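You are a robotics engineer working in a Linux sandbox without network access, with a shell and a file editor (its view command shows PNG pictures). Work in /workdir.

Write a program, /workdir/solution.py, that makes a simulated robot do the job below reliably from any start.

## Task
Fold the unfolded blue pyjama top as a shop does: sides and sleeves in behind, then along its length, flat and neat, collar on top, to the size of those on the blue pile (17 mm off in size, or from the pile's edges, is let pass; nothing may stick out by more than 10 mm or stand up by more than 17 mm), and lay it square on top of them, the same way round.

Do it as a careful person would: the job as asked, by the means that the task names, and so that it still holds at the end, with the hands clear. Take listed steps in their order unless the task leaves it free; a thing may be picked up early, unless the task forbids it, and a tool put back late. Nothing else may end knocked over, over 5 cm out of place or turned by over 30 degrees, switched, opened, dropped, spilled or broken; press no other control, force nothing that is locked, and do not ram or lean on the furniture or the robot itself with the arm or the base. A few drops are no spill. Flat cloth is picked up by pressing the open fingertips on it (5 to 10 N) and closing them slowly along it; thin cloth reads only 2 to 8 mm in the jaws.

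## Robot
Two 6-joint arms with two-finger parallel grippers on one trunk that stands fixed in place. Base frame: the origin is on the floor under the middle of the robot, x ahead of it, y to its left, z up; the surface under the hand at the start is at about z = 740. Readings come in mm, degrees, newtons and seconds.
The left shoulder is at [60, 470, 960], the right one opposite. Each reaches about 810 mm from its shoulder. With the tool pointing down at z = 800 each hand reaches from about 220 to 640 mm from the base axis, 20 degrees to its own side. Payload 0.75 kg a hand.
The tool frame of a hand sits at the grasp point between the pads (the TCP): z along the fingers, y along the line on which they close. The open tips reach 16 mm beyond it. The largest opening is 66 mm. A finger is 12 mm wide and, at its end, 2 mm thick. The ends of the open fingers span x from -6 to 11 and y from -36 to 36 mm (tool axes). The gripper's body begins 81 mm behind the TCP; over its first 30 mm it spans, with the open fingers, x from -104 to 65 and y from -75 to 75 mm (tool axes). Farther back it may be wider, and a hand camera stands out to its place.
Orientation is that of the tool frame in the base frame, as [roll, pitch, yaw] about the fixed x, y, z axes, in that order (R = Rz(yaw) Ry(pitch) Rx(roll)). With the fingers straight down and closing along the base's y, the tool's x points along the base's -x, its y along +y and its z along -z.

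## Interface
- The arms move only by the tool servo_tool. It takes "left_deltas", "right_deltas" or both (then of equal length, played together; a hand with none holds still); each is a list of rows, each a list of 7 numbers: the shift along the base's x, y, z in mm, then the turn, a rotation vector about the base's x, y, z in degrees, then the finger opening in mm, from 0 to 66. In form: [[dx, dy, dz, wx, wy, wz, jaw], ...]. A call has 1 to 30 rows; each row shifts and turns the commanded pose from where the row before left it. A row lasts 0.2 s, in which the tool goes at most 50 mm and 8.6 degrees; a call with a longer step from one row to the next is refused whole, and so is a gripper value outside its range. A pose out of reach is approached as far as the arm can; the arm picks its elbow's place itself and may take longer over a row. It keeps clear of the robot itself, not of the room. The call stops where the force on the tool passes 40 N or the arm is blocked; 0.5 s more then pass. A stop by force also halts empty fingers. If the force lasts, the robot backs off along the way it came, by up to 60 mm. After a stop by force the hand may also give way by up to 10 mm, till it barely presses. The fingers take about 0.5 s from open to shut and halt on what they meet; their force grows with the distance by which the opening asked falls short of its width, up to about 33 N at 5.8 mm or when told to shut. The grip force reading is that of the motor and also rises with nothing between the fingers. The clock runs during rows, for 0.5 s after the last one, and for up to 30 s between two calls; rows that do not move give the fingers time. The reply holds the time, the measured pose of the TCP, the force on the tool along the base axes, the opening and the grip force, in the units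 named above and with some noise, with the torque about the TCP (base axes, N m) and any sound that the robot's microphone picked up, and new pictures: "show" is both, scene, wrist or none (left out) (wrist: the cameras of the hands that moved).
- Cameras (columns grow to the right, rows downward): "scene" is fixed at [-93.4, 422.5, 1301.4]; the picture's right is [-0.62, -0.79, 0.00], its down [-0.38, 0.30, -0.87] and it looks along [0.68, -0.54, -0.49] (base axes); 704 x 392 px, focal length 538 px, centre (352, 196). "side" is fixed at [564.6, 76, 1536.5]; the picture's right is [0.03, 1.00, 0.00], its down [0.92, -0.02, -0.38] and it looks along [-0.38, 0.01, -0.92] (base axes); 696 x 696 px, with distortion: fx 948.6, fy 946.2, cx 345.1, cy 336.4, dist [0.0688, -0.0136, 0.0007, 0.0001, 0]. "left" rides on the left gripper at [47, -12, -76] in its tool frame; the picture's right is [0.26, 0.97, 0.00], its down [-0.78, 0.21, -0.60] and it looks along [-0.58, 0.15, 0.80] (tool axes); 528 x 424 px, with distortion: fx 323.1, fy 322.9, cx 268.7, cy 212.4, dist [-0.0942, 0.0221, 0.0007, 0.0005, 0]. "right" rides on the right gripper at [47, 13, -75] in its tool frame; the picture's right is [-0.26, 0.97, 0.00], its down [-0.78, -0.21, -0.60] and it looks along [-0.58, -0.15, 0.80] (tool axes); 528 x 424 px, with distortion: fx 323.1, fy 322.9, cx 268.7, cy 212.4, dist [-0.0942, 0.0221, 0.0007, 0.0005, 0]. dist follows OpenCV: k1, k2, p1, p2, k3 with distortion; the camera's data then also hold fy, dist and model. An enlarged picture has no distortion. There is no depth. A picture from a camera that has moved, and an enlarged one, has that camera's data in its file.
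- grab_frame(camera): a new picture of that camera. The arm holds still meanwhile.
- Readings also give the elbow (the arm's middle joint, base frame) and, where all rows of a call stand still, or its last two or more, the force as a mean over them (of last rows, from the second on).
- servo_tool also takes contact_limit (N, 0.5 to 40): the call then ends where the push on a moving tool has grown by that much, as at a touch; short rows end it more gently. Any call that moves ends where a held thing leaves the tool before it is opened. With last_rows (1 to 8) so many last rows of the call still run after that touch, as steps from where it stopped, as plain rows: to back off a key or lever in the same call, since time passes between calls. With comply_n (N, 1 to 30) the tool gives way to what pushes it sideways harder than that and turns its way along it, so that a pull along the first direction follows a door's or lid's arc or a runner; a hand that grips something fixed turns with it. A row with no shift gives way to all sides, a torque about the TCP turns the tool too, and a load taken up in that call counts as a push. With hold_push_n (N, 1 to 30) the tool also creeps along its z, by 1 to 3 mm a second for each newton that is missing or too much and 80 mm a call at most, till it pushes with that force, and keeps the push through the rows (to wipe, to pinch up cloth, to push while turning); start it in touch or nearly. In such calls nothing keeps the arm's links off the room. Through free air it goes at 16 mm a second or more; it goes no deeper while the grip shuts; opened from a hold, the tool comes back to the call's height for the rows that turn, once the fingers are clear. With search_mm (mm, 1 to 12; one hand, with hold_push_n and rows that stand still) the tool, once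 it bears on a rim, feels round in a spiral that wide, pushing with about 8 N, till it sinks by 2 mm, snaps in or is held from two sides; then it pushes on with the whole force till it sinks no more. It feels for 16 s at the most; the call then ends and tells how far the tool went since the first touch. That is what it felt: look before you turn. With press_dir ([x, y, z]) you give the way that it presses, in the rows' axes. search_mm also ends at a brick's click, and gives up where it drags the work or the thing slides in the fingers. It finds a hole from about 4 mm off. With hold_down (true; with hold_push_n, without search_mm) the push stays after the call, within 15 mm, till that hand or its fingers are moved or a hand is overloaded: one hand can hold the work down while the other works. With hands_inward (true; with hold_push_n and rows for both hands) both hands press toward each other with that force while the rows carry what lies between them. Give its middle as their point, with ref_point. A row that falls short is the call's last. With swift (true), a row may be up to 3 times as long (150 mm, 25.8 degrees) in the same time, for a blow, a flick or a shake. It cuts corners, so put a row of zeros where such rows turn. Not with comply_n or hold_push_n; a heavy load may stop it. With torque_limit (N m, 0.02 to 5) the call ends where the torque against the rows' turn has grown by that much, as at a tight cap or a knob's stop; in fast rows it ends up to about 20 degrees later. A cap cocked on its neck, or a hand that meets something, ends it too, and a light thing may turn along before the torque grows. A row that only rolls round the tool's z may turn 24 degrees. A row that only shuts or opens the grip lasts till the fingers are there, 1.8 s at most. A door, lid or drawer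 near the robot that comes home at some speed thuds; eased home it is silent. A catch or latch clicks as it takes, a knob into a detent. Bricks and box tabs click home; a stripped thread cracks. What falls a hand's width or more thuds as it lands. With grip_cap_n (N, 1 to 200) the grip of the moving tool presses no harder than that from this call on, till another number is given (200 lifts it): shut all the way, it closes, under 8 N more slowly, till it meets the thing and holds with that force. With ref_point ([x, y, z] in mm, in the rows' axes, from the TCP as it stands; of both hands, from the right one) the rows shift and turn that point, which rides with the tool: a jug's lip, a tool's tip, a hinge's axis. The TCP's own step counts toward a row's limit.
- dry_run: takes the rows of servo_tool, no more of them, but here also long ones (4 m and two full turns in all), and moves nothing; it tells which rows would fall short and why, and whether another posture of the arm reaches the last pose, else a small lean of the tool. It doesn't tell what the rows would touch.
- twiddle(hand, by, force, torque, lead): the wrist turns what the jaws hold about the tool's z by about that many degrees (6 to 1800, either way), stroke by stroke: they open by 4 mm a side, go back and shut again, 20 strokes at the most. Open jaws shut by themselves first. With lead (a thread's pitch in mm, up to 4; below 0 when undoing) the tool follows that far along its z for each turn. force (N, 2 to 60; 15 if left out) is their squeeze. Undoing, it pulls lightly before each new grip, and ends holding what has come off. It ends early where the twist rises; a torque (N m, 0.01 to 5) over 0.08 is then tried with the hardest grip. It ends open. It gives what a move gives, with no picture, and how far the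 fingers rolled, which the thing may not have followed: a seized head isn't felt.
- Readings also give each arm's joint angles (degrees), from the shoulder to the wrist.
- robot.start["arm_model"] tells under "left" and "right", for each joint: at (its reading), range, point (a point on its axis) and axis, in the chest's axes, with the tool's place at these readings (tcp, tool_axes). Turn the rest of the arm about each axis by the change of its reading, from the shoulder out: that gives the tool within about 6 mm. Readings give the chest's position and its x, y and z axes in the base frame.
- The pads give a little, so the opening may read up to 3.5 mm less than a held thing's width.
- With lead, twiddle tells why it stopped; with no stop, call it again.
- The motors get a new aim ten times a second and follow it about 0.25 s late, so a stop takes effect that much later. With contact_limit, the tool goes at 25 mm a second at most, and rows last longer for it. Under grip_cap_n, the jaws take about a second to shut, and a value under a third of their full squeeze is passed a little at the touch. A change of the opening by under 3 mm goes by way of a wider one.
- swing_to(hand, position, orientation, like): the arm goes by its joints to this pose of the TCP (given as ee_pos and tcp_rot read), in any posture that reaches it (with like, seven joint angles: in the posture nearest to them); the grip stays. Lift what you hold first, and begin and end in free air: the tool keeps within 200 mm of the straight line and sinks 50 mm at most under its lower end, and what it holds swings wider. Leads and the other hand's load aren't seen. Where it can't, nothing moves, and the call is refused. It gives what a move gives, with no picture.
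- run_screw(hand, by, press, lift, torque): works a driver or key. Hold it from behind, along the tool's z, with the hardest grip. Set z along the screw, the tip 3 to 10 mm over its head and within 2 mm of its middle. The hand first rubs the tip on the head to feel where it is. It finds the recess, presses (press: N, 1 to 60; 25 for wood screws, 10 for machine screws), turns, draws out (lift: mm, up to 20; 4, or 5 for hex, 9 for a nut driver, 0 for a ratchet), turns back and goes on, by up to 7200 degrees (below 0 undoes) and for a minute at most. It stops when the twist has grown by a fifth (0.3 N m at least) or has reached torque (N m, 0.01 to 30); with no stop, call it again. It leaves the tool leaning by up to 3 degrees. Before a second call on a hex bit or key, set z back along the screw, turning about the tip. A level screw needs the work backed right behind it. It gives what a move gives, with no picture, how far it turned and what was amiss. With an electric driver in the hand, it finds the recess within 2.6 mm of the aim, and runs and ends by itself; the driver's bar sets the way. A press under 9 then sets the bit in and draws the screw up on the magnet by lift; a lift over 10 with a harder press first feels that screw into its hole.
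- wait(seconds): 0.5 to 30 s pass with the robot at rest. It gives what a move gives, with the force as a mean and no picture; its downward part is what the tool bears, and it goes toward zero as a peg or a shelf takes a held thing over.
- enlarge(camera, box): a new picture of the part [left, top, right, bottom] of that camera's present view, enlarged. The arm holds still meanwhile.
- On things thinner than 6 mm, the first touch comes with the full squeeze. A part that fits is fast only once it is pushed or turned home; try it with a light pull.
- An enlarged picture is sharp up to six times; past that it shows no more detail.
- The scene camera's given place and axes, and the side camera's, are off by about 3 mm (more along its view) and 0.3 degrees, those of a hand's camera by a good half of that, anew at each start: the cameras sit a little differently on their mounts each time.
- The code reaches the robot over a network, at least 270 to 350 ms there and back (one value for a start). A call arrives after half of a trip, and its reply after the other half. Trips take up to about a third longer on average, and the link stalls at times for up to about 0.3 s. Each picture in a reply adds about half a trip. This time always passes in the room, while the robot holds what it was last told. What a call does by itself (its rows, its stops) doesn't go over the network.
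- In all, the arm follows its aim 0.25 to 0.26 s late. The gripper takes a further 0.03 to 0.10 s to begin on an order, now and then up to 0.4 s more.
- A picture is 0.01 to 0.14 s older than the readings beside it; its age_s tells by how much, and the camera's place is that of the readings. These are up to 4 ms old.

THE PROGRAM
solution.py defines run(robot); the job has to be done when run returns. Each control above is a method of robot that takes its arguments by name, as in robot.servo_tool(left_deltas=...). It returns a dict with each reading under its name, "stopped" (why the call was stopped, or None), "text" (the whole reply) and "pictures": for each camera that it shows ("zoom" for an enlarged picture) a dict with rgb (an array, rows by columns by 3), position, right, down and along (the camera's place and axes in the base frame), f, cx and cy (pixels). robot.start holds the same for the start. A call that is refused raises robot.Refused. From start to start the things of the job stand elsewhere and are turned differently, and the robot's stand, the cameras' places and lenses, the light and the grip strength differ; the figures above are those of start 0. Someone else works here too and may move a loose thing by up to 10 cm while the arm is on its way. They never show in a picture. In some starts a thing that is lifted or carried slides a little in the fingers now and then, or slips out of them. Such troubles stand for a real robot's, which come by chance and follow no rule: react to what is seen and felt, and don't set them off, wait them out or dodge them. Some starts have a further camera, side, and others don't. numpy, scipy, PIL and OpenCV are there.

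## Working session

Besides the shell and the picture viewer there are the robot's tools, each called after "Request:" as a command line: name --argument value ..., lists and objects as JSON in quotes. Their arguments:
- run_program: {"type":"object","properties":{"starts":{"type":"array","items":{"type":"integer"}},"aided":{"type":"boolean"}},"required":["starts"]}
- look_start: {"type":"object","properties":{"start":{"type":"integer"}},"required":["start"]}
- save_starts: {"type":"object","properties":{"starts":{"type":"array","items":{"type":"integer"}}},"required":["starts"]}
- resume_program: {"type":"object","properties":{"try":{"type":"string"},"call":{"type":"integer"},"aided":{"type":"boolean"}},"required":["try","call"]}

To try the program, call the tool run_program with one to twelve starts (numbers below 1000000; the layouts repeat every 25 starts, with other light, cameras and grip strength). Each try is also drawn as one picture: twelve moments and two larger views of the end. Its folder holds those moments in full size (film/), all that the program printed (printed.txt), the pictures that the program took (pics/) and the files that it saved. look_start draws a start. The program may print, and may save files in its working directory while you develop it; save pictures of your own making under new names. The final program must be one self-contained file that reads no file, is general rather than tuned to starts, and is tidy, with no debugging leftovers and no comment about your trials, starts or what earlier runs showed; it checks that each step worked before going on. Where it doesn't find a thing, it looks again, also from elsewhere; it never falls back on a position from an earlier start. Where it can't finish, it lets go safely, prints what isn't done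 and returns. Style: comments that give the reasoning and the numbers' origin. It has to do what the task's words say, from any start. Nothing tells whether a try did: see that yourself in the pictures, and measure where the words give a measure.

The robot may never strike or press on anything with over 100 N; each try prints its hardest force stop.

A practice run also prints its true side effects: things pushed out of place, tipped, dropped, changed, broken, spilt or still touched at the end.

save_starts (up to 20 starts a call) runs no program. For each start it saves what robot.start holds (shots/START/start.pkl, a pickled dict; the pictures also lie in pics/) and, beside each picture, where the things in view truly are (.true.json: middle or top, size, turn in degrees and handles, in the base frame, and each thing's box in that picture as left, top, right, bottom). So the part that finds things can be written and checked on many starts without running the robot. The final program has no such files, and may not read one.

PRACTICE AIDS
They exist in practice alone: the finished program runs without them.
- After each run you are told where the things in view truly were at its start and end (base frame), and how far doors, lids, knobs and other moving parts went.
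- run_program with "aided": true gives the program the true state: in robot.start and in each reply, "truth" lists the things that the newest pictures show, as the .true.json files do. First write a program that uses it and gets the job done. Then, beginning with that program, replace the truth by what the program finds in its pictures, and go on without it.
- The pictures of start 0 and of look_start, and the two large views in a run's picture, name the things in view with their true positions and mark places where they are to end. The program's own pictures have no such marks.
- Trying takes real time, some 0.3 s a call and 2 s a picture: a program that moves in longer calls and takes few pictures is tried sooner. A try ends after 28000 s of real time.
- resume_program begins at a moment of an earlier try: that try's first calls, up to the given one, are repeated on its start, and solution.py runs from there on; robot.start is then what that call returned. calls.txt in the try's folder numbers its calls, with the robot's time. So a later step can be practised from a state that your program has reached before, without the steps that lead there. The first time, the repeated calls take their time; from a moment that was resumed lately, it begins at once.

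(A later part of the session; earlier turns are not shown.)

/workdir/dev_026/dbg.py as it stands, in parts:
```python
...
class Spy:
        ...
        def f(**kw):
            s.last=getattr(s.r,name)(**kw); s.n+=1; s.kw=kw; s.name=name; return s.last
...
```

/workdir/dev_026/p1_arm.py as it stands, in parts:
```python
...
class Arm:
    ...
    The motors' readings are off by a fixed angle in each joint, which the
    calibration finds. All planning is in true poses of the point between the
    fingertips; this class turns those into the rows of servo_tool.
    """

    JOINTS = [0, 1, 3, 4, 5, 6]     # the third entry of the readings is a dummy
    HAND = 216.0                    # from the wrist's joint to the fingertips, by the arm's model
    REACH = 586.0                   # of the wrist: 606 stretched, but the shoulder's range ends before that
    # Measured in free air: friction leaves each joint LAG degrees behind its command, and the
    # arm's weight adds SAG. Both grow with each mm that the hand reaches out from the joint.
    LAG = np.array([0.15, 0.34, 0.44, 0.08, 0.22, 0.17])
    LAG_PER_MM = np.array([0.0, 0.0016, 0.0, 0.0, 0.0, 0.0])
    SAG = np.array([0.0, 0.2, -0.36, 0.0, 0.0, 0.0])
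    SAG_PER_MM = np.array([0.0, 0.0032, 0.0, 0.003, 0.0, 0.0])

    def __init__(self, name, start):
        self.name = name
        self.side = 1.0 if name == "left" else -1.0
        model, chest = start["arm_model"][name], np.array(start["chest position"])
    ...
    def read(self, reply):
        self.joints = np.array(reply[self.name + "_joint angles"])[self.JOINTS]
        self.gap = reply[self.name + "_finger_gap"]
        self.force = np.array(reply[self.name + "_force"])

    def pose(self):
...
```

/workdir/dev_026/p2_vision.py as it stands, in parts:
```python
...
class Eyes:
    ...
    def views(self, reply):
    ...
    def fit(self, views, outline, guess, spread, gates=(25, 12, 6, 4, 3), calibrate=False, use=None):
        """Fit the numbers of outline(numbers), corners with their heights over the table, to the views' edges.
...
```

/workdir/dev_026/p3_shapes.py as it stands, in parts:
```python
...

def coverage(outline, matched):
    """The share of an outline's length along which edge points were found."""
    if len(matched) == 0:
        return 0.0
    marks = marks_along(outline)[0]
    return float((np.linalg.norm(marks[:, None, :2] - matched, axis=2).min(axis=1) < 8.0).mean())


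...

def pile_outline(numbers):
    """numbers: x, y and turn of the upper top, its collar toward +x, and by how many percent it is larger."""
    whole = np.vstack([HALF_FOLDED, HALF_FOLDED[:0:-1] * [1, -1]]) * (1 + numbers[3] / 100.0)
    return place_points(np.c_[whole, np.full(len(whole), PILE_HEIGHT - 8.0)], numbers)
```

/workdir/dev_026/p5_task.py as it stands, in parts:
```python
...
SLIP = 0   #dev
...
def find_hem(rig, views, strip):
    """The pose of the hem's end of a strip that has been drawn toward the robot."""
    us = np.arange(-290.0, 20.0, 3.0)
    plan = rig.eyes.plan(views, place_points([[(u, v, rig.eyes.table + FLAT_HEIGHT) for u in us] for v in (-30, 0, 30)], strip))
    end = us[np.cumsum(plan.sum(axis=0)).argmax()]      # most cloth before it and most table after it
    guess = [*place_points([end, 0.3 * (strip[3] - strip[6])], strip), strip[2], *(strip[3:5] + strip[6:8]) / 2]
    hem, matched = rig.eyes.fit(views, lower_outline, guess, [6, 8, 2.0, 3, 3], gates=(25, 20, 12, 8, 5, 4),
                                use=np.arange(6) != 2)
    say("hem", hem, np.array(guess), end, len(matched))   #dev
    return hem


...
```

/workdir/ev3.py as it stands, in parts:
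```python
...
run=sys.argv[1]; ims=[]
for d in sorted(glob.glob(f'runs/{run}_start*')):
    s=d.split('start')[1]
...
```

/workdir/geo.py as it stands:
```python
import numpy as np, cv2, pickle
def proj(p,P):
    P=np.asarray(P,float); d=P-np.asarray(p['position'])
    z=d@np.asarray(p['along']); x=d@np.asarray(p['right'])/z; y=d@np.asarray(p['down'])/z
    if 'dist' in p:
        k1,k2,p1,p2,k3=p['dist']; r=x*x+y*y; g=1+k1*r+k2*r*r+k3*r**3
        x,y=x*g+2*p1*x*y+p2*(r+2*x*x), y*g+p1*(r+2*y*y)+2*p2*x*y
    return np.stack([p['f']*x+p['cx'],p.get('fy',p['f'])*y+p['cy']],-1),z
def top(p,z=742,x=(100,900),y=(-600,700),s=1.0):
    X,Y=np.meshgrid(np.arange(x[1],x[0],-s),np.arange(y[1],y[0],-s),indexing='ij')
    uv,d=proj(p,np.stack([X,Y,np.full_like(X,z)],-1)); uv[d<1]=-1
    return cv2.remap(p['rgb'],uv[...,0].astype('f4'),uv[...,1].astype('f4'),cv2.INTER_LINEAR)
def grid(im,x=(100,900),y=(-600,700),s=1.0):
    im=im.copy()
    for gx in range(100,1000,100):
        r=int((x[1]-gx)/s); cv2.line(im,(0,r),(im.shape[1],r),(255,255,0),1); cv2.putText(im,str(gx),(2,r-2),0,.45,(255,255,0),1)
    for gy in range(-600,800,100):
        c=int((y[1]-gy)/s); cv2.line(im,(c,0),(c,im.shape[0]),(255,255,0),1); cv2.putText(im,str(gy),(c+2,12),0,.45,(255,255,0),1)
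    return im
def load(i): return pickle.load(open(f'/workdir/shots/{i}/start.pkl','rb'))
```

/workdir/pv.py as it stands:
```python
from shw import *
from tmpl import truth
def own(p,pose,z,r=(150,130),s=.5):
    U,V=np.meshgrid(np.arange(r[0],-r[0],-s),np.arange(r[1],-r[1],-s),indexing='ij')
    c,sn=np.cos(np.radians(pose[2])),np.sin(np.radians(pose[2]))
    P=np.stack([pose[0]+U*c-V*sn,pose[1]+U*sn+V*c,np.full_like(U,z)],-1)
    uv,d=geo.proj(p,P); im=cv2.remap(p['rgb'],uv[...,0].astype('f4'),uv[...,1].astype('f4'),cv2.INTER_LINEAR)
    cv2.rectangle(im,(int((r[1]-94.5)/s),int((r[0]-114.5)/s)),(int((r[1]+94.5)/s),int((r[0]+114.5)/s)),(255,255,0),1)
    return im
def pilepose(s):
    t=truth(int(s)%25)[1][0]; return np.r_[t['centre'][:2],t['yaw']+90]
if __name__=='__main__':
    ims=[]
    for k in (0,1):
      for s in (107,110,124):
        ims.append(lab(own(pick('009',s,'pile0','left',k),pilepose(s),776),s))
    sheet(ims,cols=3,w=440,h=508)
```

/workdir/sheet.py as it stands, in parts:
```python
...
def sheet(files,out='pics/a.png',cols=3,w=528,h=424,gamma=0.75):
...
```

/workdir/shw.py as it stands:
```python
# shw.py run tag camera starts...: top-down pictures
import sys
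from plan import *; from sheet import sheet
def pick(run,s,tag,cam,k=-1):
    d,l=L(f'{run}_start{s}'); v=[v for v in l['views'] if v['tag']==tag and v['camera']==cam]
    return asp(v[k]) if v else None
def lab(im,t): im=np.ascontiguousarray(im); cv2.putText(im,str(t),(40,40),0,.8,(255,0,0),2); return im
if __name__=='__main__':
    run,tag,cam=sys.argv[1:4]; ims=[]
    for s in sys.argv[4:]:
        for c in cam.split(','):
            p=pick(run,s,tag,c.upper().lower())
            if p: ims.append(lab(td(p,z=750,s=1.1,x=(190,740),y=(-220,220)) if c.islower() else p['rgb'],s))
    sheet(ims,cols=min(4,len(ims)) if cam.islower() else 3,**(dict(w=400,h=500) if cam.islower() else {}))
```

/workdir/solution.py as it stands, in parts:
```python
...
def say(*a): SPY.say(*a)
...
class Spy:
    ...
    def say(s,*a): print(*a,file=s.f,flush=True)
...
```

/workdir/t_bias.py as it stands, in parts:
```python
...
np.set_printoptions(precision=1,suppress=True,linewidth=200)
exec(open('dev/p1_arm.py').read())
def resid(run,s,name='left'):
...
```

```bash
cd /workdir && python3 - <<'E'
import re
p='dev/p1_arm.py'; s=open(p).read()
s='''"""Fold a pyjama top as a shop does, and lay it on the pile.

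The top lies on its front, its collar toward the robot. It is slid straight, each side is folded
onto its back by the cuff, and the shoulders are laid over the hem, which brings the collar on top,
pointing away as on the pile. One hand then takes it by its side and draws it onto the pile.
Every step is aimed by the cameras and checked by them or by the jaws. Units are mm and degrees.
"""
'''+s
s=s.replace('''    # Measured in free air: friction leaves each joint LAG degrees behind its command, and the
    # arm's weight adds SAG. Both grow with each mm that the hand reaches out from the joint.
''','''    # The joints' response in free air: friction leaves each LAG degrees behind its command, and the
    # arm's weight adds SAG. Both grow with each mm that the hand reaches out from the joint.
''')
s=s.replace("        self.force = np.array(reply[self.name + \"_force\"])\n","        self.force = np.array(reply[self.name + \"_force\"])   #dev\n")
open(p,'w').write(s)
p='dev/p5_task.py'; s=open(p).read()
s=s.replace('''    hem, matched = rig.eyes.fit(views, lower_outline, guess, [6, 8, 2.0, 3, 3], gates=(25, 20, 12, 8, 5, 4),
                                use=np.arange(6) != 2)
    say("hem", hem, np.array(guess), end, len(matched))   #dev
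''','''    hem = rig.eyes.fit(views, lower_outline, guess, [6, 8, 2.0, 3, 3], gates=(25, 20, 12, 8, 5, 4), use=np.arange(6) != 2)[0]
    say("hem", hem, np.array(guess), end)   #dev
''')
open(p,'w').write(s)
E
cat > mkfinal.sh <<'E'
#!/bin/bash
cd /workdir; cat dev/p1_arm.py dev/p2_vision.py dev/p3_shapes.py dev/p4_motion.py dev/p5_task.py | grep -v '#dev *$' > solution.py; python3 -m py_compile solution.py
grep -nE 'mark\(|say\(|SPY|SLIP|traceback|#dev|side_view' solution.py; wc -l solution.py; awk 'length>130' solution.py | wc -l; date
E
chmod +x mkfinal.sh; ./mkfinal.sh; ls runs/026_start675 runs/026_start675/pics | head -60
```

```text
1154 solution.py
0
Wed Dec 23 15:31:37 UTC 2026
runs/026_start675:
calls.txt
film
film.png
log.pkl
log.txt
pics
printed.txt
solution.py

runs/026_start675/pics:
000_left.json
000_left.png
000_right.json
000_right.png
000_scene.json
000_scene.png
000_side.json
000_side.png
001_left.json
001_left.png
001_right.json
001_right.png
002_left.json
002_left.png
002_right.json
002_right.png
004_left.json
004_left.png
004_right.json
004_right.png
005_left.json
005_left.png
007_left.json
007_left.png
007_right.json
007_right.png
007_scene.json
007_scene.png
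012_left.json
012_left.png
012_right.json
012_right.png
012_scene.json
012_scene.png
013_side.json
013_side.png
014_left.json
014_left.png
014_right.json
014_right.png
014_scene.json
014_scene.png
019_left.json
019_left.png
019_right.json
019_right.png
019_scene.json
019_scene.png
020_side.json
```

Request:
run_program --starts '[703,707,708,710,711,713,715,717,719,720,721,723]' --aided false

```text
start 703: the program ran to its end; ended at 150 s after 66 calls; force stops 0; side effects: none; picture: runs/027_start703/film.png
truly, at the start (base frame, mm): unfolded blue pyjama top middle [467.0, -88.0, 742.0], its own corners (two of the hem, then the upper outer ends) [[709.0, 63.0, 742.0], [687.0, -269.0, 742.0], [336.0, -332.0, 743.0], [369.0, 171.0, 743.0]], the middle of its top edge [264.0, -75.0, 742.0], 100% lying open; folded blue pyjama top middle [356.0, 378.0, 771.0], turned -82.0 degrees; folded blue pyjama top middle [356.0, 386.0, 750.0], turned -84.0 degrees
truly, at the end (base frame, mm): unfolded blue pyjama top middle [341.0, 379.0, 794.0], its own corners (two of the hem, then the upper outer ends) [[421.0, 465.0, 788.0], [431.0, 315.0, 787.0], [373.0, 425.0, 791.0], [362.0, 333.0, 801.0]], the middle of its top edge [449.0, 377.0, 784.0], 27% lying open; folded blue pyjama top middle [356.0, 378.0, 771.0], turned -82.0 degrees; folded blue pyjama top middle [356.0, 386.0, 750.0], turned -84.0 degrees; parcel leaflet middle [641.0, 420.0, 873.0], turned 90.0 degrees
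truly, parts that move: small brown box back top flap turns from 90 (shut) to 0 (open) degrees: 0 at the start, 0 to 0 on the way, 0 at the end; small brown box front top flap turns from 90 (shut) to 0 (open) degrees: 0 at the start, 0 to 0 on the way, 0 at the end; small brown box left top flap turns from 90 (shut) to 0 (open) degrees: 0 at the start, 0 to 0 on the way, 0 at the end; small brown box back wall turns from 90 (shut) to 0 (open) degrees: 178 at the start, 178 to 178 on the way, 178 at the end; small brown box left wall turns from 90 (shut) to 0 (open) degrees: 2 at the start, 2 to 2 on the way, 2 at the end; small brown box back bottom flap turns from 90 (shut) to 0 (open) degrees: 0 at the start, 0 to 0 on the way, 0 at the end; small brown box left bottom flap turns from 90 (shut) to 0 (open) degrees: 0 at the start, 0 to 0 on the way, 0 at the end
The folded top lies on the pile: it measures 222 by 182 mm, its edges within 5 mm of the pile's.

start 707: the program ran to its end; ended at 153 s after 66 calls; force stops 0; side effects: none; picture: runs/027_start707/film.png
truly, at the start (base frame, mm): unfolded blue pyjama top middle [420.0, -24.0, 742.0], its own corners (two of the hem, then the upper outer ends) [[613.0, 186.0, 742.0], [681.0, -140.0, 742.0], [359.0, -295.0, 743.0], [256.0, 200.0, 743.0]], the middle of its top edge [221.0, -65.0, 742.0], 100% lying open; folded blue pyjama top middle [326.0, 400.0, 771.0], turned -75.0 degrees; folded blue pyjama top middle [325.0, 409.0, 750.0], turned -78.0 degrees
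truly, at the end (base frame, mm): unfolded blue pyjama top middle [311.0, 398.0, 795.0], its own corners (two of the hem, then the upper outer ends) [[370.0, 489.0, 787.0], [400.0, 342.0, 788.0], [330.0, 449.0, 792.0], [350.0, 366.0, 794.0]], the middle of its top edge [422.0, 416.0, 783.0], 27% lying open; folded blue pyjama top middle [326.0, 400.0, 771.0], turned -75.0 degrees; folded blue pyjama top middle [325.0, 409.0, 750.0], turned -78.0 degrees; parcel leaflet middle [591.0, 470.0, 873.0], turned 90.0 degrees
truly, parts that move: small brown box back top flap turns from 90 (shut) to 0 (open) degrees: 0 at the start, 0 to 0 on the way, 0 at the end; small brown box right top flap turns from 90 (shut) to 0 (open) degrees: -0 at the start, -0 to -0 on the way, -0 at the end; small brown box front top flap turns from 90 (shut) to 0 (open) degrees: 0 at the start, 0 to 0 on the way, 0 at the end; small brown box back wall turns from 90 (shut) to 0 (open) degrees: 178 at the start, 178 to 178 on the way, 178 at the end; small brown box left top flap turns from 90 (shut) to 0 (open) degrees: 0 at the start, 0 to 0 on the way, 0 at the end; small brown box left wall turns from 90 (shut) to 0 (open) degrees: 2 at the start, 2 to 2 on the way, 2 at the end; small brown box back bottom flap turns from 90 (shut) to 0 (open) degrees: 0 at the start, 0 to 0 on the way, 0 at the end
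The folded top lies on the pile: it measures 226 by 184 mm, its edges within 5 mm of the pile's.

start 708: the program ran to its end; ended at 151 s after 66 calls; force stops 0; side effects: none; picture: runs/027_start708/film.png
truly, at the start (base frame, mm): unfolded blue pyjama top middle [429.0, -53.0, 742.0], its own corners (two of the hem, then the upper outer ends) [[642.0, 136.0, 742.0], [676.0, -195.0, 742.0], [341.0, -315.0, 743.0], [289.0, 187.0, 743.0]], the middle of its top edge [227.0, -73.0, 742.0], 100% lying open; folded blue pyjama top middle [386.0, 369.0, 771.0], turned -97.0 degrees; folded blue pyjama top middle [385.0, 366.0, 750.0], turned -100.0 degrees
truly, at the end (base frame, mm): unfolded blue pyjama top middle [377.0, 387.0, 795.0], its own corners (two of the hem, then the upper outer ends) [[464.0, 449.0, 786.0], [444.0, 303.0, 788.0], [428.0, 437.0, 798.0], [408.0, 330.0, 801.0]], the middle of its top edge [486.0, 364.0, 783.0], 26% lying open; folded blue pyjama top middle [386.0, 369.0, 771.0], turned -97.0 degrees; folded blue pyjama top middle [385.0, 366.0, 750.0], turned -100.0 degrees; parcel leaflet middle [641.0, 420.0, 873.0], turned 90.0 degrees
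truly, parts that move: small brown box left top flap turns from 90 (shut) to 0 (open) degrees: 0 at the start, 0 to 0 on the way, 0 at the end; small brown box front top flap turns from 90 (shut) to 0 (open) degrees: 0 at the start, 0 to 0 on the way, 0 at the end; small brown box back top flap turns from 90 (shut) to 0 (open) degrees: 0 at the start, 0 to 0 on the way, 0 at the end; small brown box right top flap turns from 90 (shut) to 0 (open) degrees: -0 at the start, -0 to -0 on the way, -0 at the end; small brown box back wall turns from 90 (shut) to 0 (open) degrees: 178 at the start, 178 to 178 on the way, 178 at the end; small brown box left wall turns from 90 (shut) to 0 (open) degrees: 2 at the start, 2 to 2 on the way, 2 at the end; small brown box back bottom flap turns from 90 (shut) to 0 (open) degrees: 0 at the start, 0 to 0 on the way, 0 at the end
The folded top lies on the pile: it measures 223 by 188 mm, its edges within 10 mm of the pile's.

start 710: the program ran to its end; ended at 154 s after 66 calls; force stops 0; side effects: none; picture: runs/027_start710/film.png
truly, at the start (base frame, mm): unfolded blue pyjama top middle [407.0, -57.0, 742.0], its own corners (two of the hem, then the upper outer ends) [[639.0, 109.0, 742.0], [638.0, -224.0, 742.0], [291.0, -309.0, 743.0], [293.0, 195.0, 743.0]], the middle of its top edge [204.0, -57.0, 742.0], 100% lying open; folded blue pyjama top middle [343.0, 382.0, 771.0], turned -89.0 degrees; folded blue pyjama top middle [342.0, 385.0, 750.0], turned -92.0 degrees; parcel leaflet middle [591.0, 470.0, 873.0], turned 90.0 degrees
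truly, at the end (base frame, mm): unfolded blue pyjama top middle [326.0, 383.0, 793.0], its own corners (two of the hem, then the upper outer ends) [[413.0, 454.0, 788.0], [409.0, 300.0, 788.0], [371.0, 425.0, 792.0], [349.0, 333.0, 787.0]], the middle of its top edge [436.0, 369.0, 783.0], 28% lying open; folded blue pyjama top middle [343.0, 382.0, 771.0], turned -89.0 degrees; folded blue pyjama top middle [342.0, 385.0, 750.0], turned -92.0 degrees; parcel leaflet middle [591.0, 470.0, 873.0], turned 90.0 degrees
truly, parts that move: small brown box back top flap turns from 90 (shut) to 0 (open) degrees: 0 at the start, 0 to 0 on the way, 0 at the end; small brown box right top flap turns from 90 (shut) to 0 (open) degrees: -0 at the start, -0 to -0 on the way, -0 at the end; small brown box front top flap turns from 90 (shut) to 0 (open) degrees: 0 at the start, 0 to 0 on the way, 0 at the end; small brown box left top flap turns from 90 (shut) to 0 (open) degrees: 0 at the start, 0 to 0 on the way, 0 at the end; small brown box back wall turns from 90 (shut) to 0 (open) degrees: 178 at the start, 178 to 178 on the way, 178 at the end; small brown box left wall turns from 90 (shut) to 0 (open) degrees: 2 at the start, 2 to 2 on the way, 2 at the end; small brown box back bottom flap turns from 90 (shut) to 0 (open) degrees: 0 at the start, 0 to 0 on the way, 0 at the end; small brown box left bottom flap turns from 90 (shut) to 0 (open) degrees: 0 at the start, 0 to 0 on the way, 0 at the end
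The folded top lies on the pile: it measures 223 by 186 mm, its edges within 10 mm of the pile's.

start 711: the program ran to its end; ended at 151 s after 66 calls; force stops 0; side effects: none; picture: runs/027_start711/film.png
truly, at the start (base frame, mm): unfolded blue pyjama top middle [457.0, -65.0, 742.0], its own corners (two of the hem, then the upper outer ends) [[678.0, 116.0, 742.0], [698.0, -216.0, 742.0], [358.0, -324.0, 743.0], [327.0, 180.0, 743.0]], the middle of its top edge [254.0, -77.0, 742.0], 100% lying open; folded blue pyjama top middle [358.0, 376.0, 771.0], turned -96.0 degrees; folded blue pyjama top middle [356.0, 374.0, 750.0], turned -99.0 degrees
truly, at the end (base frame, mm): unfolded blue pyjama top middle [347.0, 376.0, 794.0], its own corners (two of the hem, then the upper outer ends) [[436.0, 446.0, 787.0], [427.0, 292.0, 787.0], [390.0, 425.0, 796.0], [366.0, 322.0, 794.0]], the middle of its top edge [457.0, 368.0, 783.0], 27% lying open; folded blue pyjama top middle [358.0, 376.0, 771.0], turned -96.0 degrees; folded blue pyjama top middle [356.0, 374.0, 750.0], turned -99.0 degrees; parcel leaflet middle [641.0, 420.0, 873.0], turned 90.0 degrees
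truly, parts that move: small brown box left top flap turns from 90 (shut) to 0 (open) degrees: 0 at the start, 0 to 0 on the way, 0 at the end; small brown box back top flap turns from 90 (shut) to 0 (open) degrees: 0 at the start, 0 to 0 on the way, 0 at the end; small brown box front top flap turns from 90 (shut) to 0 (open) degrees: 0 at the start, 0 to 0 on the way, 0 at the end; small brown box back wall turns from 90 (shut) to 0 (open) degrees: 178 at the start, 178 to 178 on the way, 178 at the end; small brown box left wall turns from 90 (shut) to 0 (open) degrees: 2 at the start, 2 to 2 on the way, 2 at the end; small brown box back bottom flap turns from 90 (shut) to 0 (open) degrees: 0 at the start, 0 to 0 on the way, 0 at the end
The folded top lies on the pile: it measures 223 by 189 mm, its edges within 3 mm of the pile's.

start 713: the program ran to its end; ended at 153 s after 66 calls; force stops 0; side effects: none; picture: runs/027_start713/film.png
truly, at the start (base frame, mm): unfolded blue pyjama top middle [432.0, -38.0, 742.0], its own corners (two of the hem, then the upper outer ends) [[629.0, 168.0, 742.0], [690.0, -159.0, 742.0], [365.0, -307.0, 743.0], [273.0, 189.0, 743.0]], the middle of its top edge [233.0, -76.0, 742.0], 100% lying open; folded blue pyjama top middle [342.0, 403.0, 771.0], turned -95.0 degrees; folded blue pyjama top middle [340.0, 402.0, 750.0], turned -97.0 degrees
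truly, at the end (base frame, mm): unfolded blue pyjama top middle [330.0, 410.0, 794.0], its own corners (two of the hem, then the upper outer ends) [[433.0, 466.0, 785.0], [402.0, 321.0, 787.0], [376.0, 457.0, 794.0], [339.0, 371.0, 787.0]], the middle of its top edge [436.0, 390.0, 783.0], 28% lying open; folded blue pyjama top middle [342.0, 403.0, 771.0], turned -95.0 degrees; folded blue pyjama top middle [340.0, 402.0, 750.0], turned -97.0 degrees; parcel leaflet middle [591.0, 470.0, 873.0], turned 90.0 degrees
truly, parts that move: small brown box back top flap turns from 90 (shut) to 0 (open) degrees: 0 at the start, 0 to 0 on the way, 0 at the end; small brown box right top flap turns from 90 (shut) to 0 (open) degrees: -0 at the start, -0 to -0 on the way, -0 at the end; small brown box front top flap turns from 90 (shut) to 0 (open) degrees: 0 at the start, 0 to 0 on the way, 0 at the end; small brown box left top flap turns from 90 (shut) to 0 (open) degrees: 0 at the start, 0 to 0 on the way, 0 at the end; small brown box back wall turns from 90 (shut) to 0 (open) degrees: 178 at the start, 178 to 178 on the way, 178 at the end; small brown box left wall turns from 90 (shut) to 0 (open) degrees: 2 at the start, 2 to 2 on the way, 2 at the end; small brown box left bottom flap turns from 90 (shut) to 0 (open) degrees: 0 at the start, 0 to 0 on the way, 0 at the end; small brown box back bottom flap turns from 90 (shut) to 0 (open) degrees: 0 at the start, 0 to 0 on the way, 0 at the end
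The folded top lies on the pile: it measures 221 by 191 mm, its edges within 11 mm of the pile's.

start 715: the program ran to its end; ended at 150 s after 66 calls; force stops 0; side effects: none; picture: runs/027_start715/film.png
truly, at the start (base frame, mm): unfolded blue pyjama top middle [429.0, -21.0, 742.0], its own corners (two of the hem, then the upper outer ends) [[633.0, 179.0, 742.0], [683.0, -150.0, 742.0], [354.0, -288.0, 743.0], [277.0, 211.0, 743.0]], the middle of its top edge [228.0, -52.0, 742.0], 100% lying open; folded blue pyjama top middle [330.0, 440.0, 771.0], turned -83.0 degrees; folded blue pyjama top middle [330.0, 447.0, 750.0], turned -85.0 degrees
truly, at the end (base frame, mm): unfolded blue pyjama top middle [313.0, 433.0, 794.0], its own corners (two of the hem, then the upper outer ends) [[392.0, 515.0, 788.0], [398.0, 361.0, 787.0], [355.0, 484.0, 796.0], [336.0, 384.0, 791.0]], the middle of its top edge [420.0, 433.0, 783.0], 27% lying open; folded blue pyjama top middle [330.0, 440.0, 771.0], turned -83.0 degrees; folded blue pyjama top middle [330.0, 447.0, 750.0], turned -85.0 degrees; parcel leaflet middle [591.0, 470.0, 873.0], turned 90.0 degrees
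truly, parts that move: small brown box back top flap turns from 90 (shut) to 0 (open) degrees: 0 at the start, 0 to 0 on the way, 0 at the end; small brown box right top flap turns from 90 (shut) to 0 (open) degrees: -0 at the start, -0 to -0 on the way, -0 at the end; small brown box front top flap turns from 90 (shut) to 0 (open) degrees: 0 at the start, 0 to 0 on the way, 0 at the end; small brown box left top flap turns from 90 (shut) to 0 (open) degrees: 0 at the start, 0 to 0 on the way, 0 at the end; small brown box left wall turns from 90 (shut) to 0 (open) degrees: 2 at the start, 2 to 2 on the way, 2 at the end; small brown box back wall turns from 90 (shut) to 0 (open) degrees: 178 at the start, 178 to 178 on the way, 178 at the end; small brown box back bottom flap turns from 90 (shut) to 0 (open) degrees: 0 at the start, 0 to 0 on the way, 0 at the end; small brown box left bottom flap turns from 90 (shut) to 0 (open) degrees: 0 at the start, 0 to 0 on the way, 0 at the end
The folded top lies on the pile: it measures 219 by 190 mm, its edges within 17 mm of the pile's.

start 717: the program ran to its end; ended at 149 s after 66 calls; force stops 0; side effects: none; picture: runs/027_start717/film.png
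truly, at the start (base frame, mm): unfolded blue pyjama top middle [423.0, -19.0, 742.0], its own corners (two of the hem, then the upper outer ends) [[626.0, 181.0, 742.0], [677.0, -148.0, 742.0], [349.0, -286.0, 743.0], [270.0, 213.0, 743.0]], the middle of its top edge [223.0, -50.0, 742.0], 100% lying open; folded blue pyjama top middle [336.0, 409.0, 771.0], turned -94.0 degrees; folded blue pyjama top middle [334.0, 408.0, 750.0], turned -96.0 degrees
truly, at the end (base frame, mm): unfolded blue pyjama top middle [323.0, 414.0, 794.0], its own corners (two of the hem, then the upper outer ends) [[410.0, 486.0, 788.0], [399.0, 337.0, 787.0], [371.0, 462.0, 795.0], [347.0, 362.0, 800.0]], the middle of its top edge [429.0, 385.0, 784.0], 27% lying open; folded blue pyjama top middle [336.0, 409.0, 771.0], turned -94.0 degrees; folded blue pyjama top middle [334.0, 408.0, 750.0], turned -96.0 degrees; parcel leaflet middle [591.0, 470.0, 873.0], turned 90.0 degrees
truly, parts that move: small brown box back top flap turns from 90 (shut) to 0 (open) degrees: 0 at the start, 0 to 0 on the way, 0 at the end; small brown box right top flap turns from 90 (shut) to 0 (open) degrees: -0 at the start, -0 to -0 on the way, -0 at the end; small brown box front top flap turns from 90 (shut) to 0 (open) degrees: 0 at the start, 0 to 0 on the way, 0 at the end; small brown box left top flap turns from 90 (shut) to 0 (open) degrees: 0 at the start, 0 to 0 on the way, 0 at the end; small brown box back wall turns from 90 (shut) to 0 (open) degrees: 178 at the start, 178 to 178 on the way, 178 at the end; small brown box left wall turns from 90 (shut) to 0 (open) degrees: 2 at the start, 2 to 2 on the way, 2 at the end; small brown box back bottom flap turns from 90 (shut)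 to 0 (open) degrees: 0 at the start, 0 to 0 on the way, 0 at the end
The folded top lies on the pile: it measures 224 by 184 mm, its edges within 7 mm of the pile's.

start 719: the program ran to its end; ended at 153 s after 66 calls; force stops 0; side effects: none; picture: runs/027_start719/film.png
truly, at the start (base frame, mm): unfolded blue pyjama top middle [441.0, -62.0, 742.0], its own corners (two of the hem, then the upper outer ends) [[645.0, 137.0, 742.0], [695.0, -192.0, 742.0], [365.0, -329.0, 743.0], [289.0, 170.0, 743.0]], the middle of its top edge [240.0, -93.0, 742.0], 100% lying open; folded blue pyjama top middle [394.0, 370.0, 771.0], turned -95.0 degrees; folded blue pyjama top middle [392.0, 369.0, 750.0], turned -98.0 degrees
truly, at the end (base frame, mm): unfolded blue pyjama top middle [385.0, 372.0, 793.0], its own corners (two of the hem, then the upper outer ends) [[481.0, 440.0, 788.0], [459.0, 287.0, 787.0], [429.0, 419.0, 794.0], [405.0, 321.0, 789.0]], the middle of its top edge [492.0, 353.0, 783.0], 28% lying open; folded blue pyjama top middle [394.0, 370.0, 771.0], turned -95.0 degrees; folded blue pyjama top middle [392.0, 369.0, 750.0], turned -98.0 degrees; parcel leaflet middle [641.0, 420.0, 873.0], turned 90.0 degrees
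truly, parts that move: small brown box left top flap turns from 90 (shut) to 0 (open) degrees: 0 at the start, 0 to 0 on the way, 0 at the end; small brown box front top flap turns from 90 (shut) to 0 (open) degrees: 0 at the start, 0 to 0 on the way, 0 at the end; small brown box back top flap turns from 90 (shut) to 0 (open) degrees: 0 at the start, 0 to 0 on the way, 0 at the end; small brown box right top flap turns from 90 (shut) to 0 (open) degrees: -0 at the start, -0 to -0 on the way, -0 at the end; small brown box back wall turns from 90 (shut) to 0 (open) degrees: 178 at the start, 178 to 178 on the way, 178 at the end; small brown box left wall turns from 90 (shut) to 0 (open) degrees: 2 at the start, 2 to 2 on the way, 2 at the end; small brown box left bottom flap turns from 90 (shut) to 0 (open) degrees: 0 at the start, 0 to 0 on the way, 0 at the end; small brown box back bottom flap turns from 90 (shut) to 0 (open) degrees: 0 at the start, 0 to 0 on the way, 0 at the end
The folded top lies on the pile: it measures 224 by 188 mm, its edges within 4 mm of the pile's.

start 720: the program ran to its end; ended at 150 s after 66 calls; force stops 0; side effects: none; picture: runs/027_start720/film.png
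truly, at the start (base frame, mm): unfolded blue pyjama top middle [415.0, -1.0, 742.0], its own corners (two of the hem, then the upper outer ends) [[628.0, 189.0, 742.0], [663.0, -142.0, 742.0], [327.0, -264.0, 743.0], [274.0, 238.0, 743.0]], the middle of its top edge [213.0, -22.0, 742.0], 100% lying open; folded blue pyjama top middle [326.0, 378.0, 771.0], turned -93.0 degrees; folded blue pyjama top middle [325.0, 378.0, 750.0], turned -96.0 degrees; parcel leaflet middle [591.0, 470.0, 873.0], turned 90.0 degrees
truly, at the end (base frame, mm): unfolded blue pyjama top middle [313.0, 382.0, 795.0], its own corners (two of the hem, then the upper outer ends) [[400.0, 452.0, 787.0], [396.0, 308.0, 787.0], [355.0, 430.0, 796.0], [315.0, 352.0, 786.0]], the middle of its top edge [424.0, 379.0, 783.0], 27% lying open; folded blue pyjama top middle [326.0, 378.0, 771.0], turned -93.0 degrees; folded blue pyjama top middle [325.0, 378.0, 750.0], turned -96.0 degrees; parcel leaflet middle [591.0, 470.0, 873.0], turned 90.0 degrees
truly, parts that move: small brown box back top flap turns from 90 (shut) to 0 (open) degrees: 0 at the start, 0 to 0 on the way, 0 at the end; small brown box right top flap turns from 90 (shut) to 0 (open) degrees: -0 at the start, -0 to -0 on the way, -0 at the end; small brown box front top flap turns from 90 (shut) to 0 (open) degrees: 0 at the start, 0 to 0 on the way, 0 at the end; small brown box left top flap turns from 90 (shut) to 0 (open) degrees: 0 at the start, 0 to 0 on the way, 0 at the end; small brown box back wall turns from 90 (shut) to 0 (open) degrees: 178 at the start, 178 to 178 on the way, 178 at the end; small brown box left wall turns from 90 (shut) to 0 (open) degrees: 2 at the start, 2 to 2 on the way, 2 at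 the end; small brown box back bottom flap turns from 90 (shut) to 0 (open) degrees: 0 at the start, 0 to 0 on the way, 0 at the end
The folded top lies on the pile: it measures 222 by 191 mm, its edges within 7 mm of the pile's.

start 721: the program ran to its end; ended at 149 s after 66 calls; force stops 0; side effects: none; picture: runs/027_start721/film.png
truly, at the start (base frame, mm): unfolded blue pyjama top middle [418.0, -24.0, 742.0], its own corners (two of the hem, then the upper outer ends) [[615.0, 182.0, 742.0], [676.0, -145.0, 742.0], [351.0, -293.0, 743.0], [259.0, 203.0, 743.0]], the middle of its top edge [219.0, -62.0, 742.0], 100% lying open; folded blue pyjama top middle [326.0, 403.0, 771.0], turned -81.0 degrees; folded blue pyjama top middle [326.0, 411.0, 750.0], turned -84.0 degrees; parcel leaflet middle [591.0, 470.0, 873.0], turned 90.0 degrees
truly, at the end (base frame, mm): unfolded blue pyjama top middle [319.0, 404.0, 795.0], its own corners (two of the hem, then the upper outer ends) [[392.0, 483.0, 787.0], [415.0, 338.0, 787.0], [349.0, 468.0, 796.0], [341.0, 374.0, 786.0]], the middle of its top edge [428.0, 421.0, 783.0], 28% lying open; folded blue pyjama top middle [326.0, 403.0, 771.0], turned -81.0 degrees; folded blue pyjama top middle [326.0, 411.0, 750.0], turned -84.0 degrees; parcel leaflet middle [591.0, 470.0, 873.0], turned 90.0 degrees
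truly, parts that move: small brown box back top flap turns from 90 (shut) to 0 (open) degrees: 0 at the start, 0 to 0 on the way, 0 at the end; small brown box right top flap turns from 90 (shut) to 0 (open) degrees: -0 at the start, -0 to -0 on the way, -0 at the end; small brown box front top flap turns from 90 (shut) to 0 (open) degrees: 0 at the start, 0 to 0 on the way, 0 at the end; small brown box left top flap turns from 90 (shut) to 0 (open) degrees: 0 at the start, 0 to 0 on the way, 0 at the end; small brown box left wall turns from 90 (shut) to 0 (open) degrees: 2 at the start, 2 to 2 on the way, 2 at the end; small brown box back wall turns from 90 (shut) to 0 (open) degrees: 178 at the start, 178 to 178 on the way, 178 at the end; small brown box back bottom flap turns from 90 (shut) to 0 (open) degrees: 0 at the start, 0 to 0 on the way, 0 at the end; small brown box left bottom flap turns from 90 (shut) to 0 (open) degrees: 0 at the start, 0 to 0 on the way, 0 at the end
The folded top lies on the pile: it measures 224 by 191 mm, its edges within 6 mm of the pile's.

start 723: the program ran to its end; ended at 150 s after 66 calls; force stops 0; side effects: none; picture: runs/027_start723/film.png
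truly, at the start (base frame, mm): unfolded blue pyjama top middle [445.0, -57.0, 742.0], its own corners (two of the hem, then the upper outer ends) [[656.0, 135.0, 742.0], [694.0, -196.0, 742.0], [359.0, -321.0, 743.0], [302.0, 181.0, 743.0]], the middle of its top edge [243.0, -80.0, 742.0], 100% lying open; folded blue pyjama top middle [355.0, 349.0, 771.0], turned -87.0 degrees; folded blue pyjama top middle [354.0, 354.0, 750.0], turned -90.0 degrees
truly, at the end (base frame, mm): unfolded blue pyjama top middle [341.0, 354.0, 793.0], its own corners (two of the hem, then the upper outer ends) [[427.0, 421.0, 787.0], [424.0, 280.0, 787.0], [385.0, 404.0, 794.0], [378.0, 314.0, 787.0]], the middle of its top edge [451.0, 357.0, 783.0], 28% lying open; folded blue pyjama top middle [355.0, 349.0, 771.0], turned -87.0 degrees; folded blue pyjama top middle [354.0, 354.0, 750.0], turned -90.0 degrees; parcel leaflet middle [641.0, 420.0, 873.0], turned 90.0 degrees
truly, parts that move: small brown box left top flap turns from 90 (shut) to 0 (open) degrees: 0 at the start, 0 to 0 on the way, 0 at the end; small brown box front top flap turns from 90 (shut) to 0 (open) degrees: 0 at the start, 0 to 0 on the way, 0 at the end; small brown box back top flap turns from 90 (shut) to 0 (open) degrees: 0 at the start, 0 to 0 on the way, 0 at the end; small brown box right top flap turns from 90 (shut) to 0 (open) degrees: -0 at the start, -0 to -0 on the way, -0 at the end; small brown box back wall turns from 90 (shut) to 0 (open) degrees: 178 at the start, 178 to 178 on the way, 178 at the end; small brown box left wall turns from 90 (shut) to 0 (open) degrees: 2 at the start, 2 to 2 on the way, 2 at the end; small brown box back bottom flap turns from 90 (shut)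 to 0 (open) degrees: 0 at the start, 0 to 0 on the way, 0 at the end; small brown box left bottom flap turns from 90 (shut) to 0 (open) degrees: 0 at the start, 0 to 0 on the way, 0 at the end
The folded top lies on the pile: it measures 223 by 191 mm, its edges within 7 mm of the pile's.
```

```bash
cd /workdir && cp solution.py final_027.py && cp -r dev dev_027 && ls runs/027_start715/pics | grep png | tr '\n' ' ' && cat runs/027_start715/pics/066_left.json && echo && tail -5 runs/027_start715/calls.txt | cut -c1-200 && cat geo.py | head -40 && ls runs/027_start715/film && for d in runs/027_start*; do ls $d/pics | grep -c side; done
```

```text
000_left.png 000_right.png 000_scene.png 000_side.png 001_left.png 001_right.png 002_left.png 002_right.png 004_left.png 004_right.png 005_left.png 007_left.png 007_right.png 007_scene.png 012_left.png 012_right.png 012_scene.png 013_side.png 014_left.png 014_right.png 014_scene.png 019_left.png 019_right.png 019_scene.png 020_side.png 022_left.png 022_right.png 038_left.png 038_right.png 038_scene.png 039_side.png 042_left.png 042_right.png 047_left.png 047_right.png 047_scene.png 048_side.png 056_left.png 056_right.png 056_scene.png 057_side.png 059_left.png 062_left.png 067_left.png 068_left.png 084_left.png cat: runs/027_start715/pics/066_left.json: No such file or directory
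```

```bash
cd /workdir && cat runs/027_start715/pics/084_left.json && echo && tail -3 runs/027_start715/calls.txt | cut -c1-200 && cat geo.py | head -40 && ls runs/027_start715/film && for d in runs/027_start*; do ls $d/pics | grep -c side; done | tr '\n' ' '; cat sheet.py
```

```text
{"position": [305.2, 404.5, 1217.7], "right": [-0.3457, 0.9277, 0.141], "down": [0.8867, 0.2739, 0.3725], "along": [0.3069, 0.2537, -0.9173], "f": 323.1, "cx": 268.7, "cy": 212.4, "fy": 322.9, "dist": [-0.0942, 0.0221, 0.0007, 0.0005, 0], "model": "radial", "age_s": 0.026}
64 143.6 s servo_tool
65 146.2 s servo_tool
66 149.9 s servo_tool
import numpy as np, cv2, pickle
def proj(p,P):
    P=np.asarray(P,float); d=P-np.asarray(p['position'])
    z=d@np.asarray(p['along']); x=d@np.asarray(p['right'])/z; y=d@np.asarray(p['down'])/z
    if 'dist' in p:
        k1,k2,p1,p2,k3=p['dist']; r=x*x+y*y; g=1+k1*r+k2*r*r+k3*r**3
        x,y=x*g+2*p1*x*y+p2*(r+2*x*x), y*g+p1*(r+2*y*y)+2*p2*x*y
    return np.stack([p['f']*x+p['cx'],p.get('fy',p['f'])*y+p['cy']],-1),z
def top(p,z=742,x=(100,900),y=(-600,700),s=1.0):
    X,Y=np.meshgrid(np.arange(x[1],x[0],-s),np.arange(y[1],y[0],-s),indexing='ij')
    uv,d=proj(p,np.stack([X,Y,np.full_like(X,z)],-1)); uv[d<1]=-1
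    return cv2.remap(p['rgb'],uv[...,0].astype('f4'),uv[...,1].astype('f4'),cv2.INTER_LINEAR)
def grid(im,x=(100,900),y=(-600,700),s=1.0):
    im=im.copy()
    for gx in range(100,1000,100):
        r=int((x[1]-gx)/s); cv2.line(im,(0,r),(im.shape[1],r),(255,255,0),1); cv2.putText(im,str(gx),(2,r-2),0,.45,(255,255,0),1)
    for gy in range(-600,800,100):
        c=int((y[1]-gy)/s); cv2.line(im,(c,0),(c,im.shape[0]),(255,255,0),1); cv2.putText(im,str(gy),(c+2,12),0,.45,(255,255,0),1)
    return im
def load(i): return pickle.load(open(f'/workdir/shots/{i}/start.pkl','rb'))
00_0s.png
01_11s.png
02_24s.png
03_34s.png
04_43s.png
05_62s.png
06_74s.png
07_90s.png
08_102s.png
09_116s.png
10_138s.png
11_150s.png
12 12 12 12 12 12 12 12 12 12 12 12 import sys, cv2, numpy as np, glob
def sheet(files,out='pics/a.png',cols=3,w=528,h=424,gamma=0.75):
    ims=[]
    for f in files:
        im=cv2.imread(f) if isinstance(f,str) else f[:,:,::-1]
        k=min(w/im.shape[1],h/im.shape[0]); im=cv2.resize(im,None,fx=k,fy=k,interpolation=cv2.INTER_AREA if k<1 else cv2.INTER_CUBIC)
        im=(255*(im/255.)**gamma).astype(np.uint8)
        c=np.zeros((h,w,3),np.uint8); c[:im.shape[0],:im.shape[1]]=im[:h,:w]
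        if isinstance(f,str): cv2.putText(c,f.split('/')[-1][:-4],(4,16),0,.55,(0,255,255),1)
        ims.append(c)
    while len(ims)%cols: ims.append(np.zeros((h,w,3),np.uint8))
    cv2.imwrite(out,np.vstack([np.hstack(ims[i:i+cols]) for i in range(0,len(ims),cols)]))
if __name__=='__main__':
    d=glob.glob(f'/workdir/runs/{sys.argv[1]}*')[0]
    sheet([f for n in sys.argv[2:] for f in sorted(glob.glob(f'{d}/pics/{n}*.png'))])
```

View /workdir/runs/027_start715/film.png

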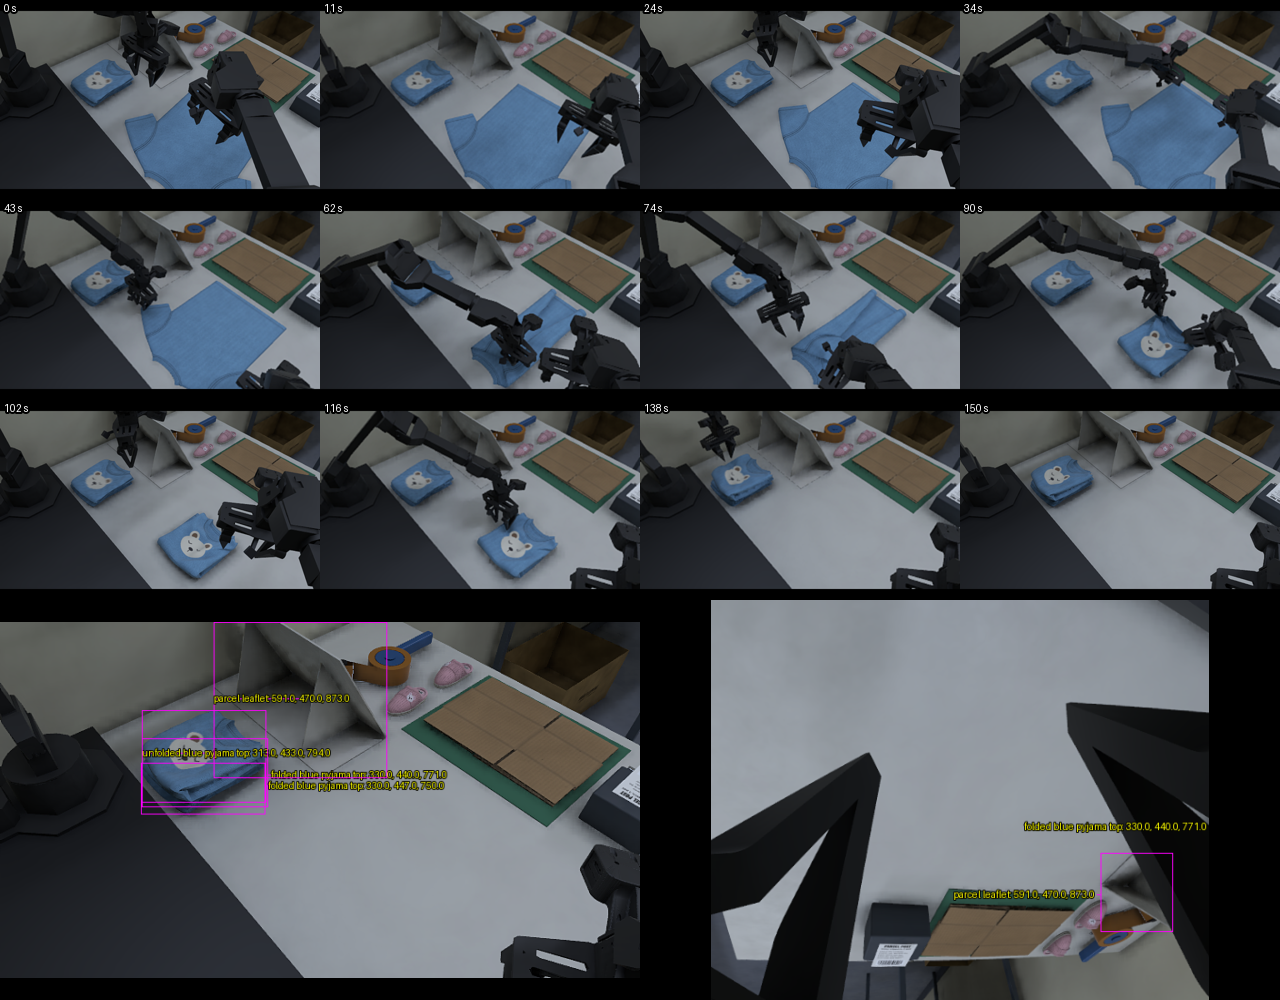

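```bash
cd /workdir && cat > ev4.py <<'E'
# ev4.py run [starts]: for runs without a log. Last picture top-down in the frame of the pile as seen before (raw camera pose)
import sys,glob,json,cv2,numpy as np
from pv import own,lab,sheet
g={}; exec(open('final_027.py').read(),g)
def pic(f):
    p=json.load(open(f[:-4]+'.json')); p['rgb']=cv2.imread(f)[:,:,::-1].copy(); return p
def pile_in(p,p0):
    eyes=g['Eyes'](dict(pictures={'cam':p0}),{}); views=eyes.views(dict(pictures={'cam':p}))
    rough=g['search'](eyes,views,g['pile_outline'](np.zeros(4)),np.array([[100,-600],[900,-600],[900,215],[100,215.]])); fits=[]
    for about in (0,180):
        pile,m=eyes.fit(views,g['pile_outline'],[*(rough+[0,0,about]),0],[20,20,8,3],gates=(25,15,10,6,4,3,2.5)); fits.append((g['coverage'](g['pile_outline'](pile),m),pile))
    return max(fits,key=lambda f:f[0])[1]
if __name__=='__main__':
  run=sys.argv[1]; ims=[]
  for d in sorted(glob.glob(f'runs/{run}_start*')):
    s=d.split('start')[1]
    if sys.argv[2:] and s not in sys.argv[2:]: continue
    fs=sorted(glob.glob(d+'/pics/*_left.png')); P=[pic(f) for f in fs]; last=P[-1]
    before=[p for p in P[1:-1] if np.linalg.norm(np.subtract(p['position'],last['position']))<25]
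    # the latest look from there before the top was brought
    k=[i for i,p in enumerate(P) if any(p is q for q in before)]; first=P[k[1]] if len(k)>1 and k[0]<6 else P[k[0]]
    pile=pile_in(first,P[0]); ims.append(lab(own(last,pile[:3],797,r=(150,130)),s))
  sheet(ims,cols=min(4,len(ims)),w=380,h=438)
E
python3 ev4.py 027
```

```text
(no output)
```

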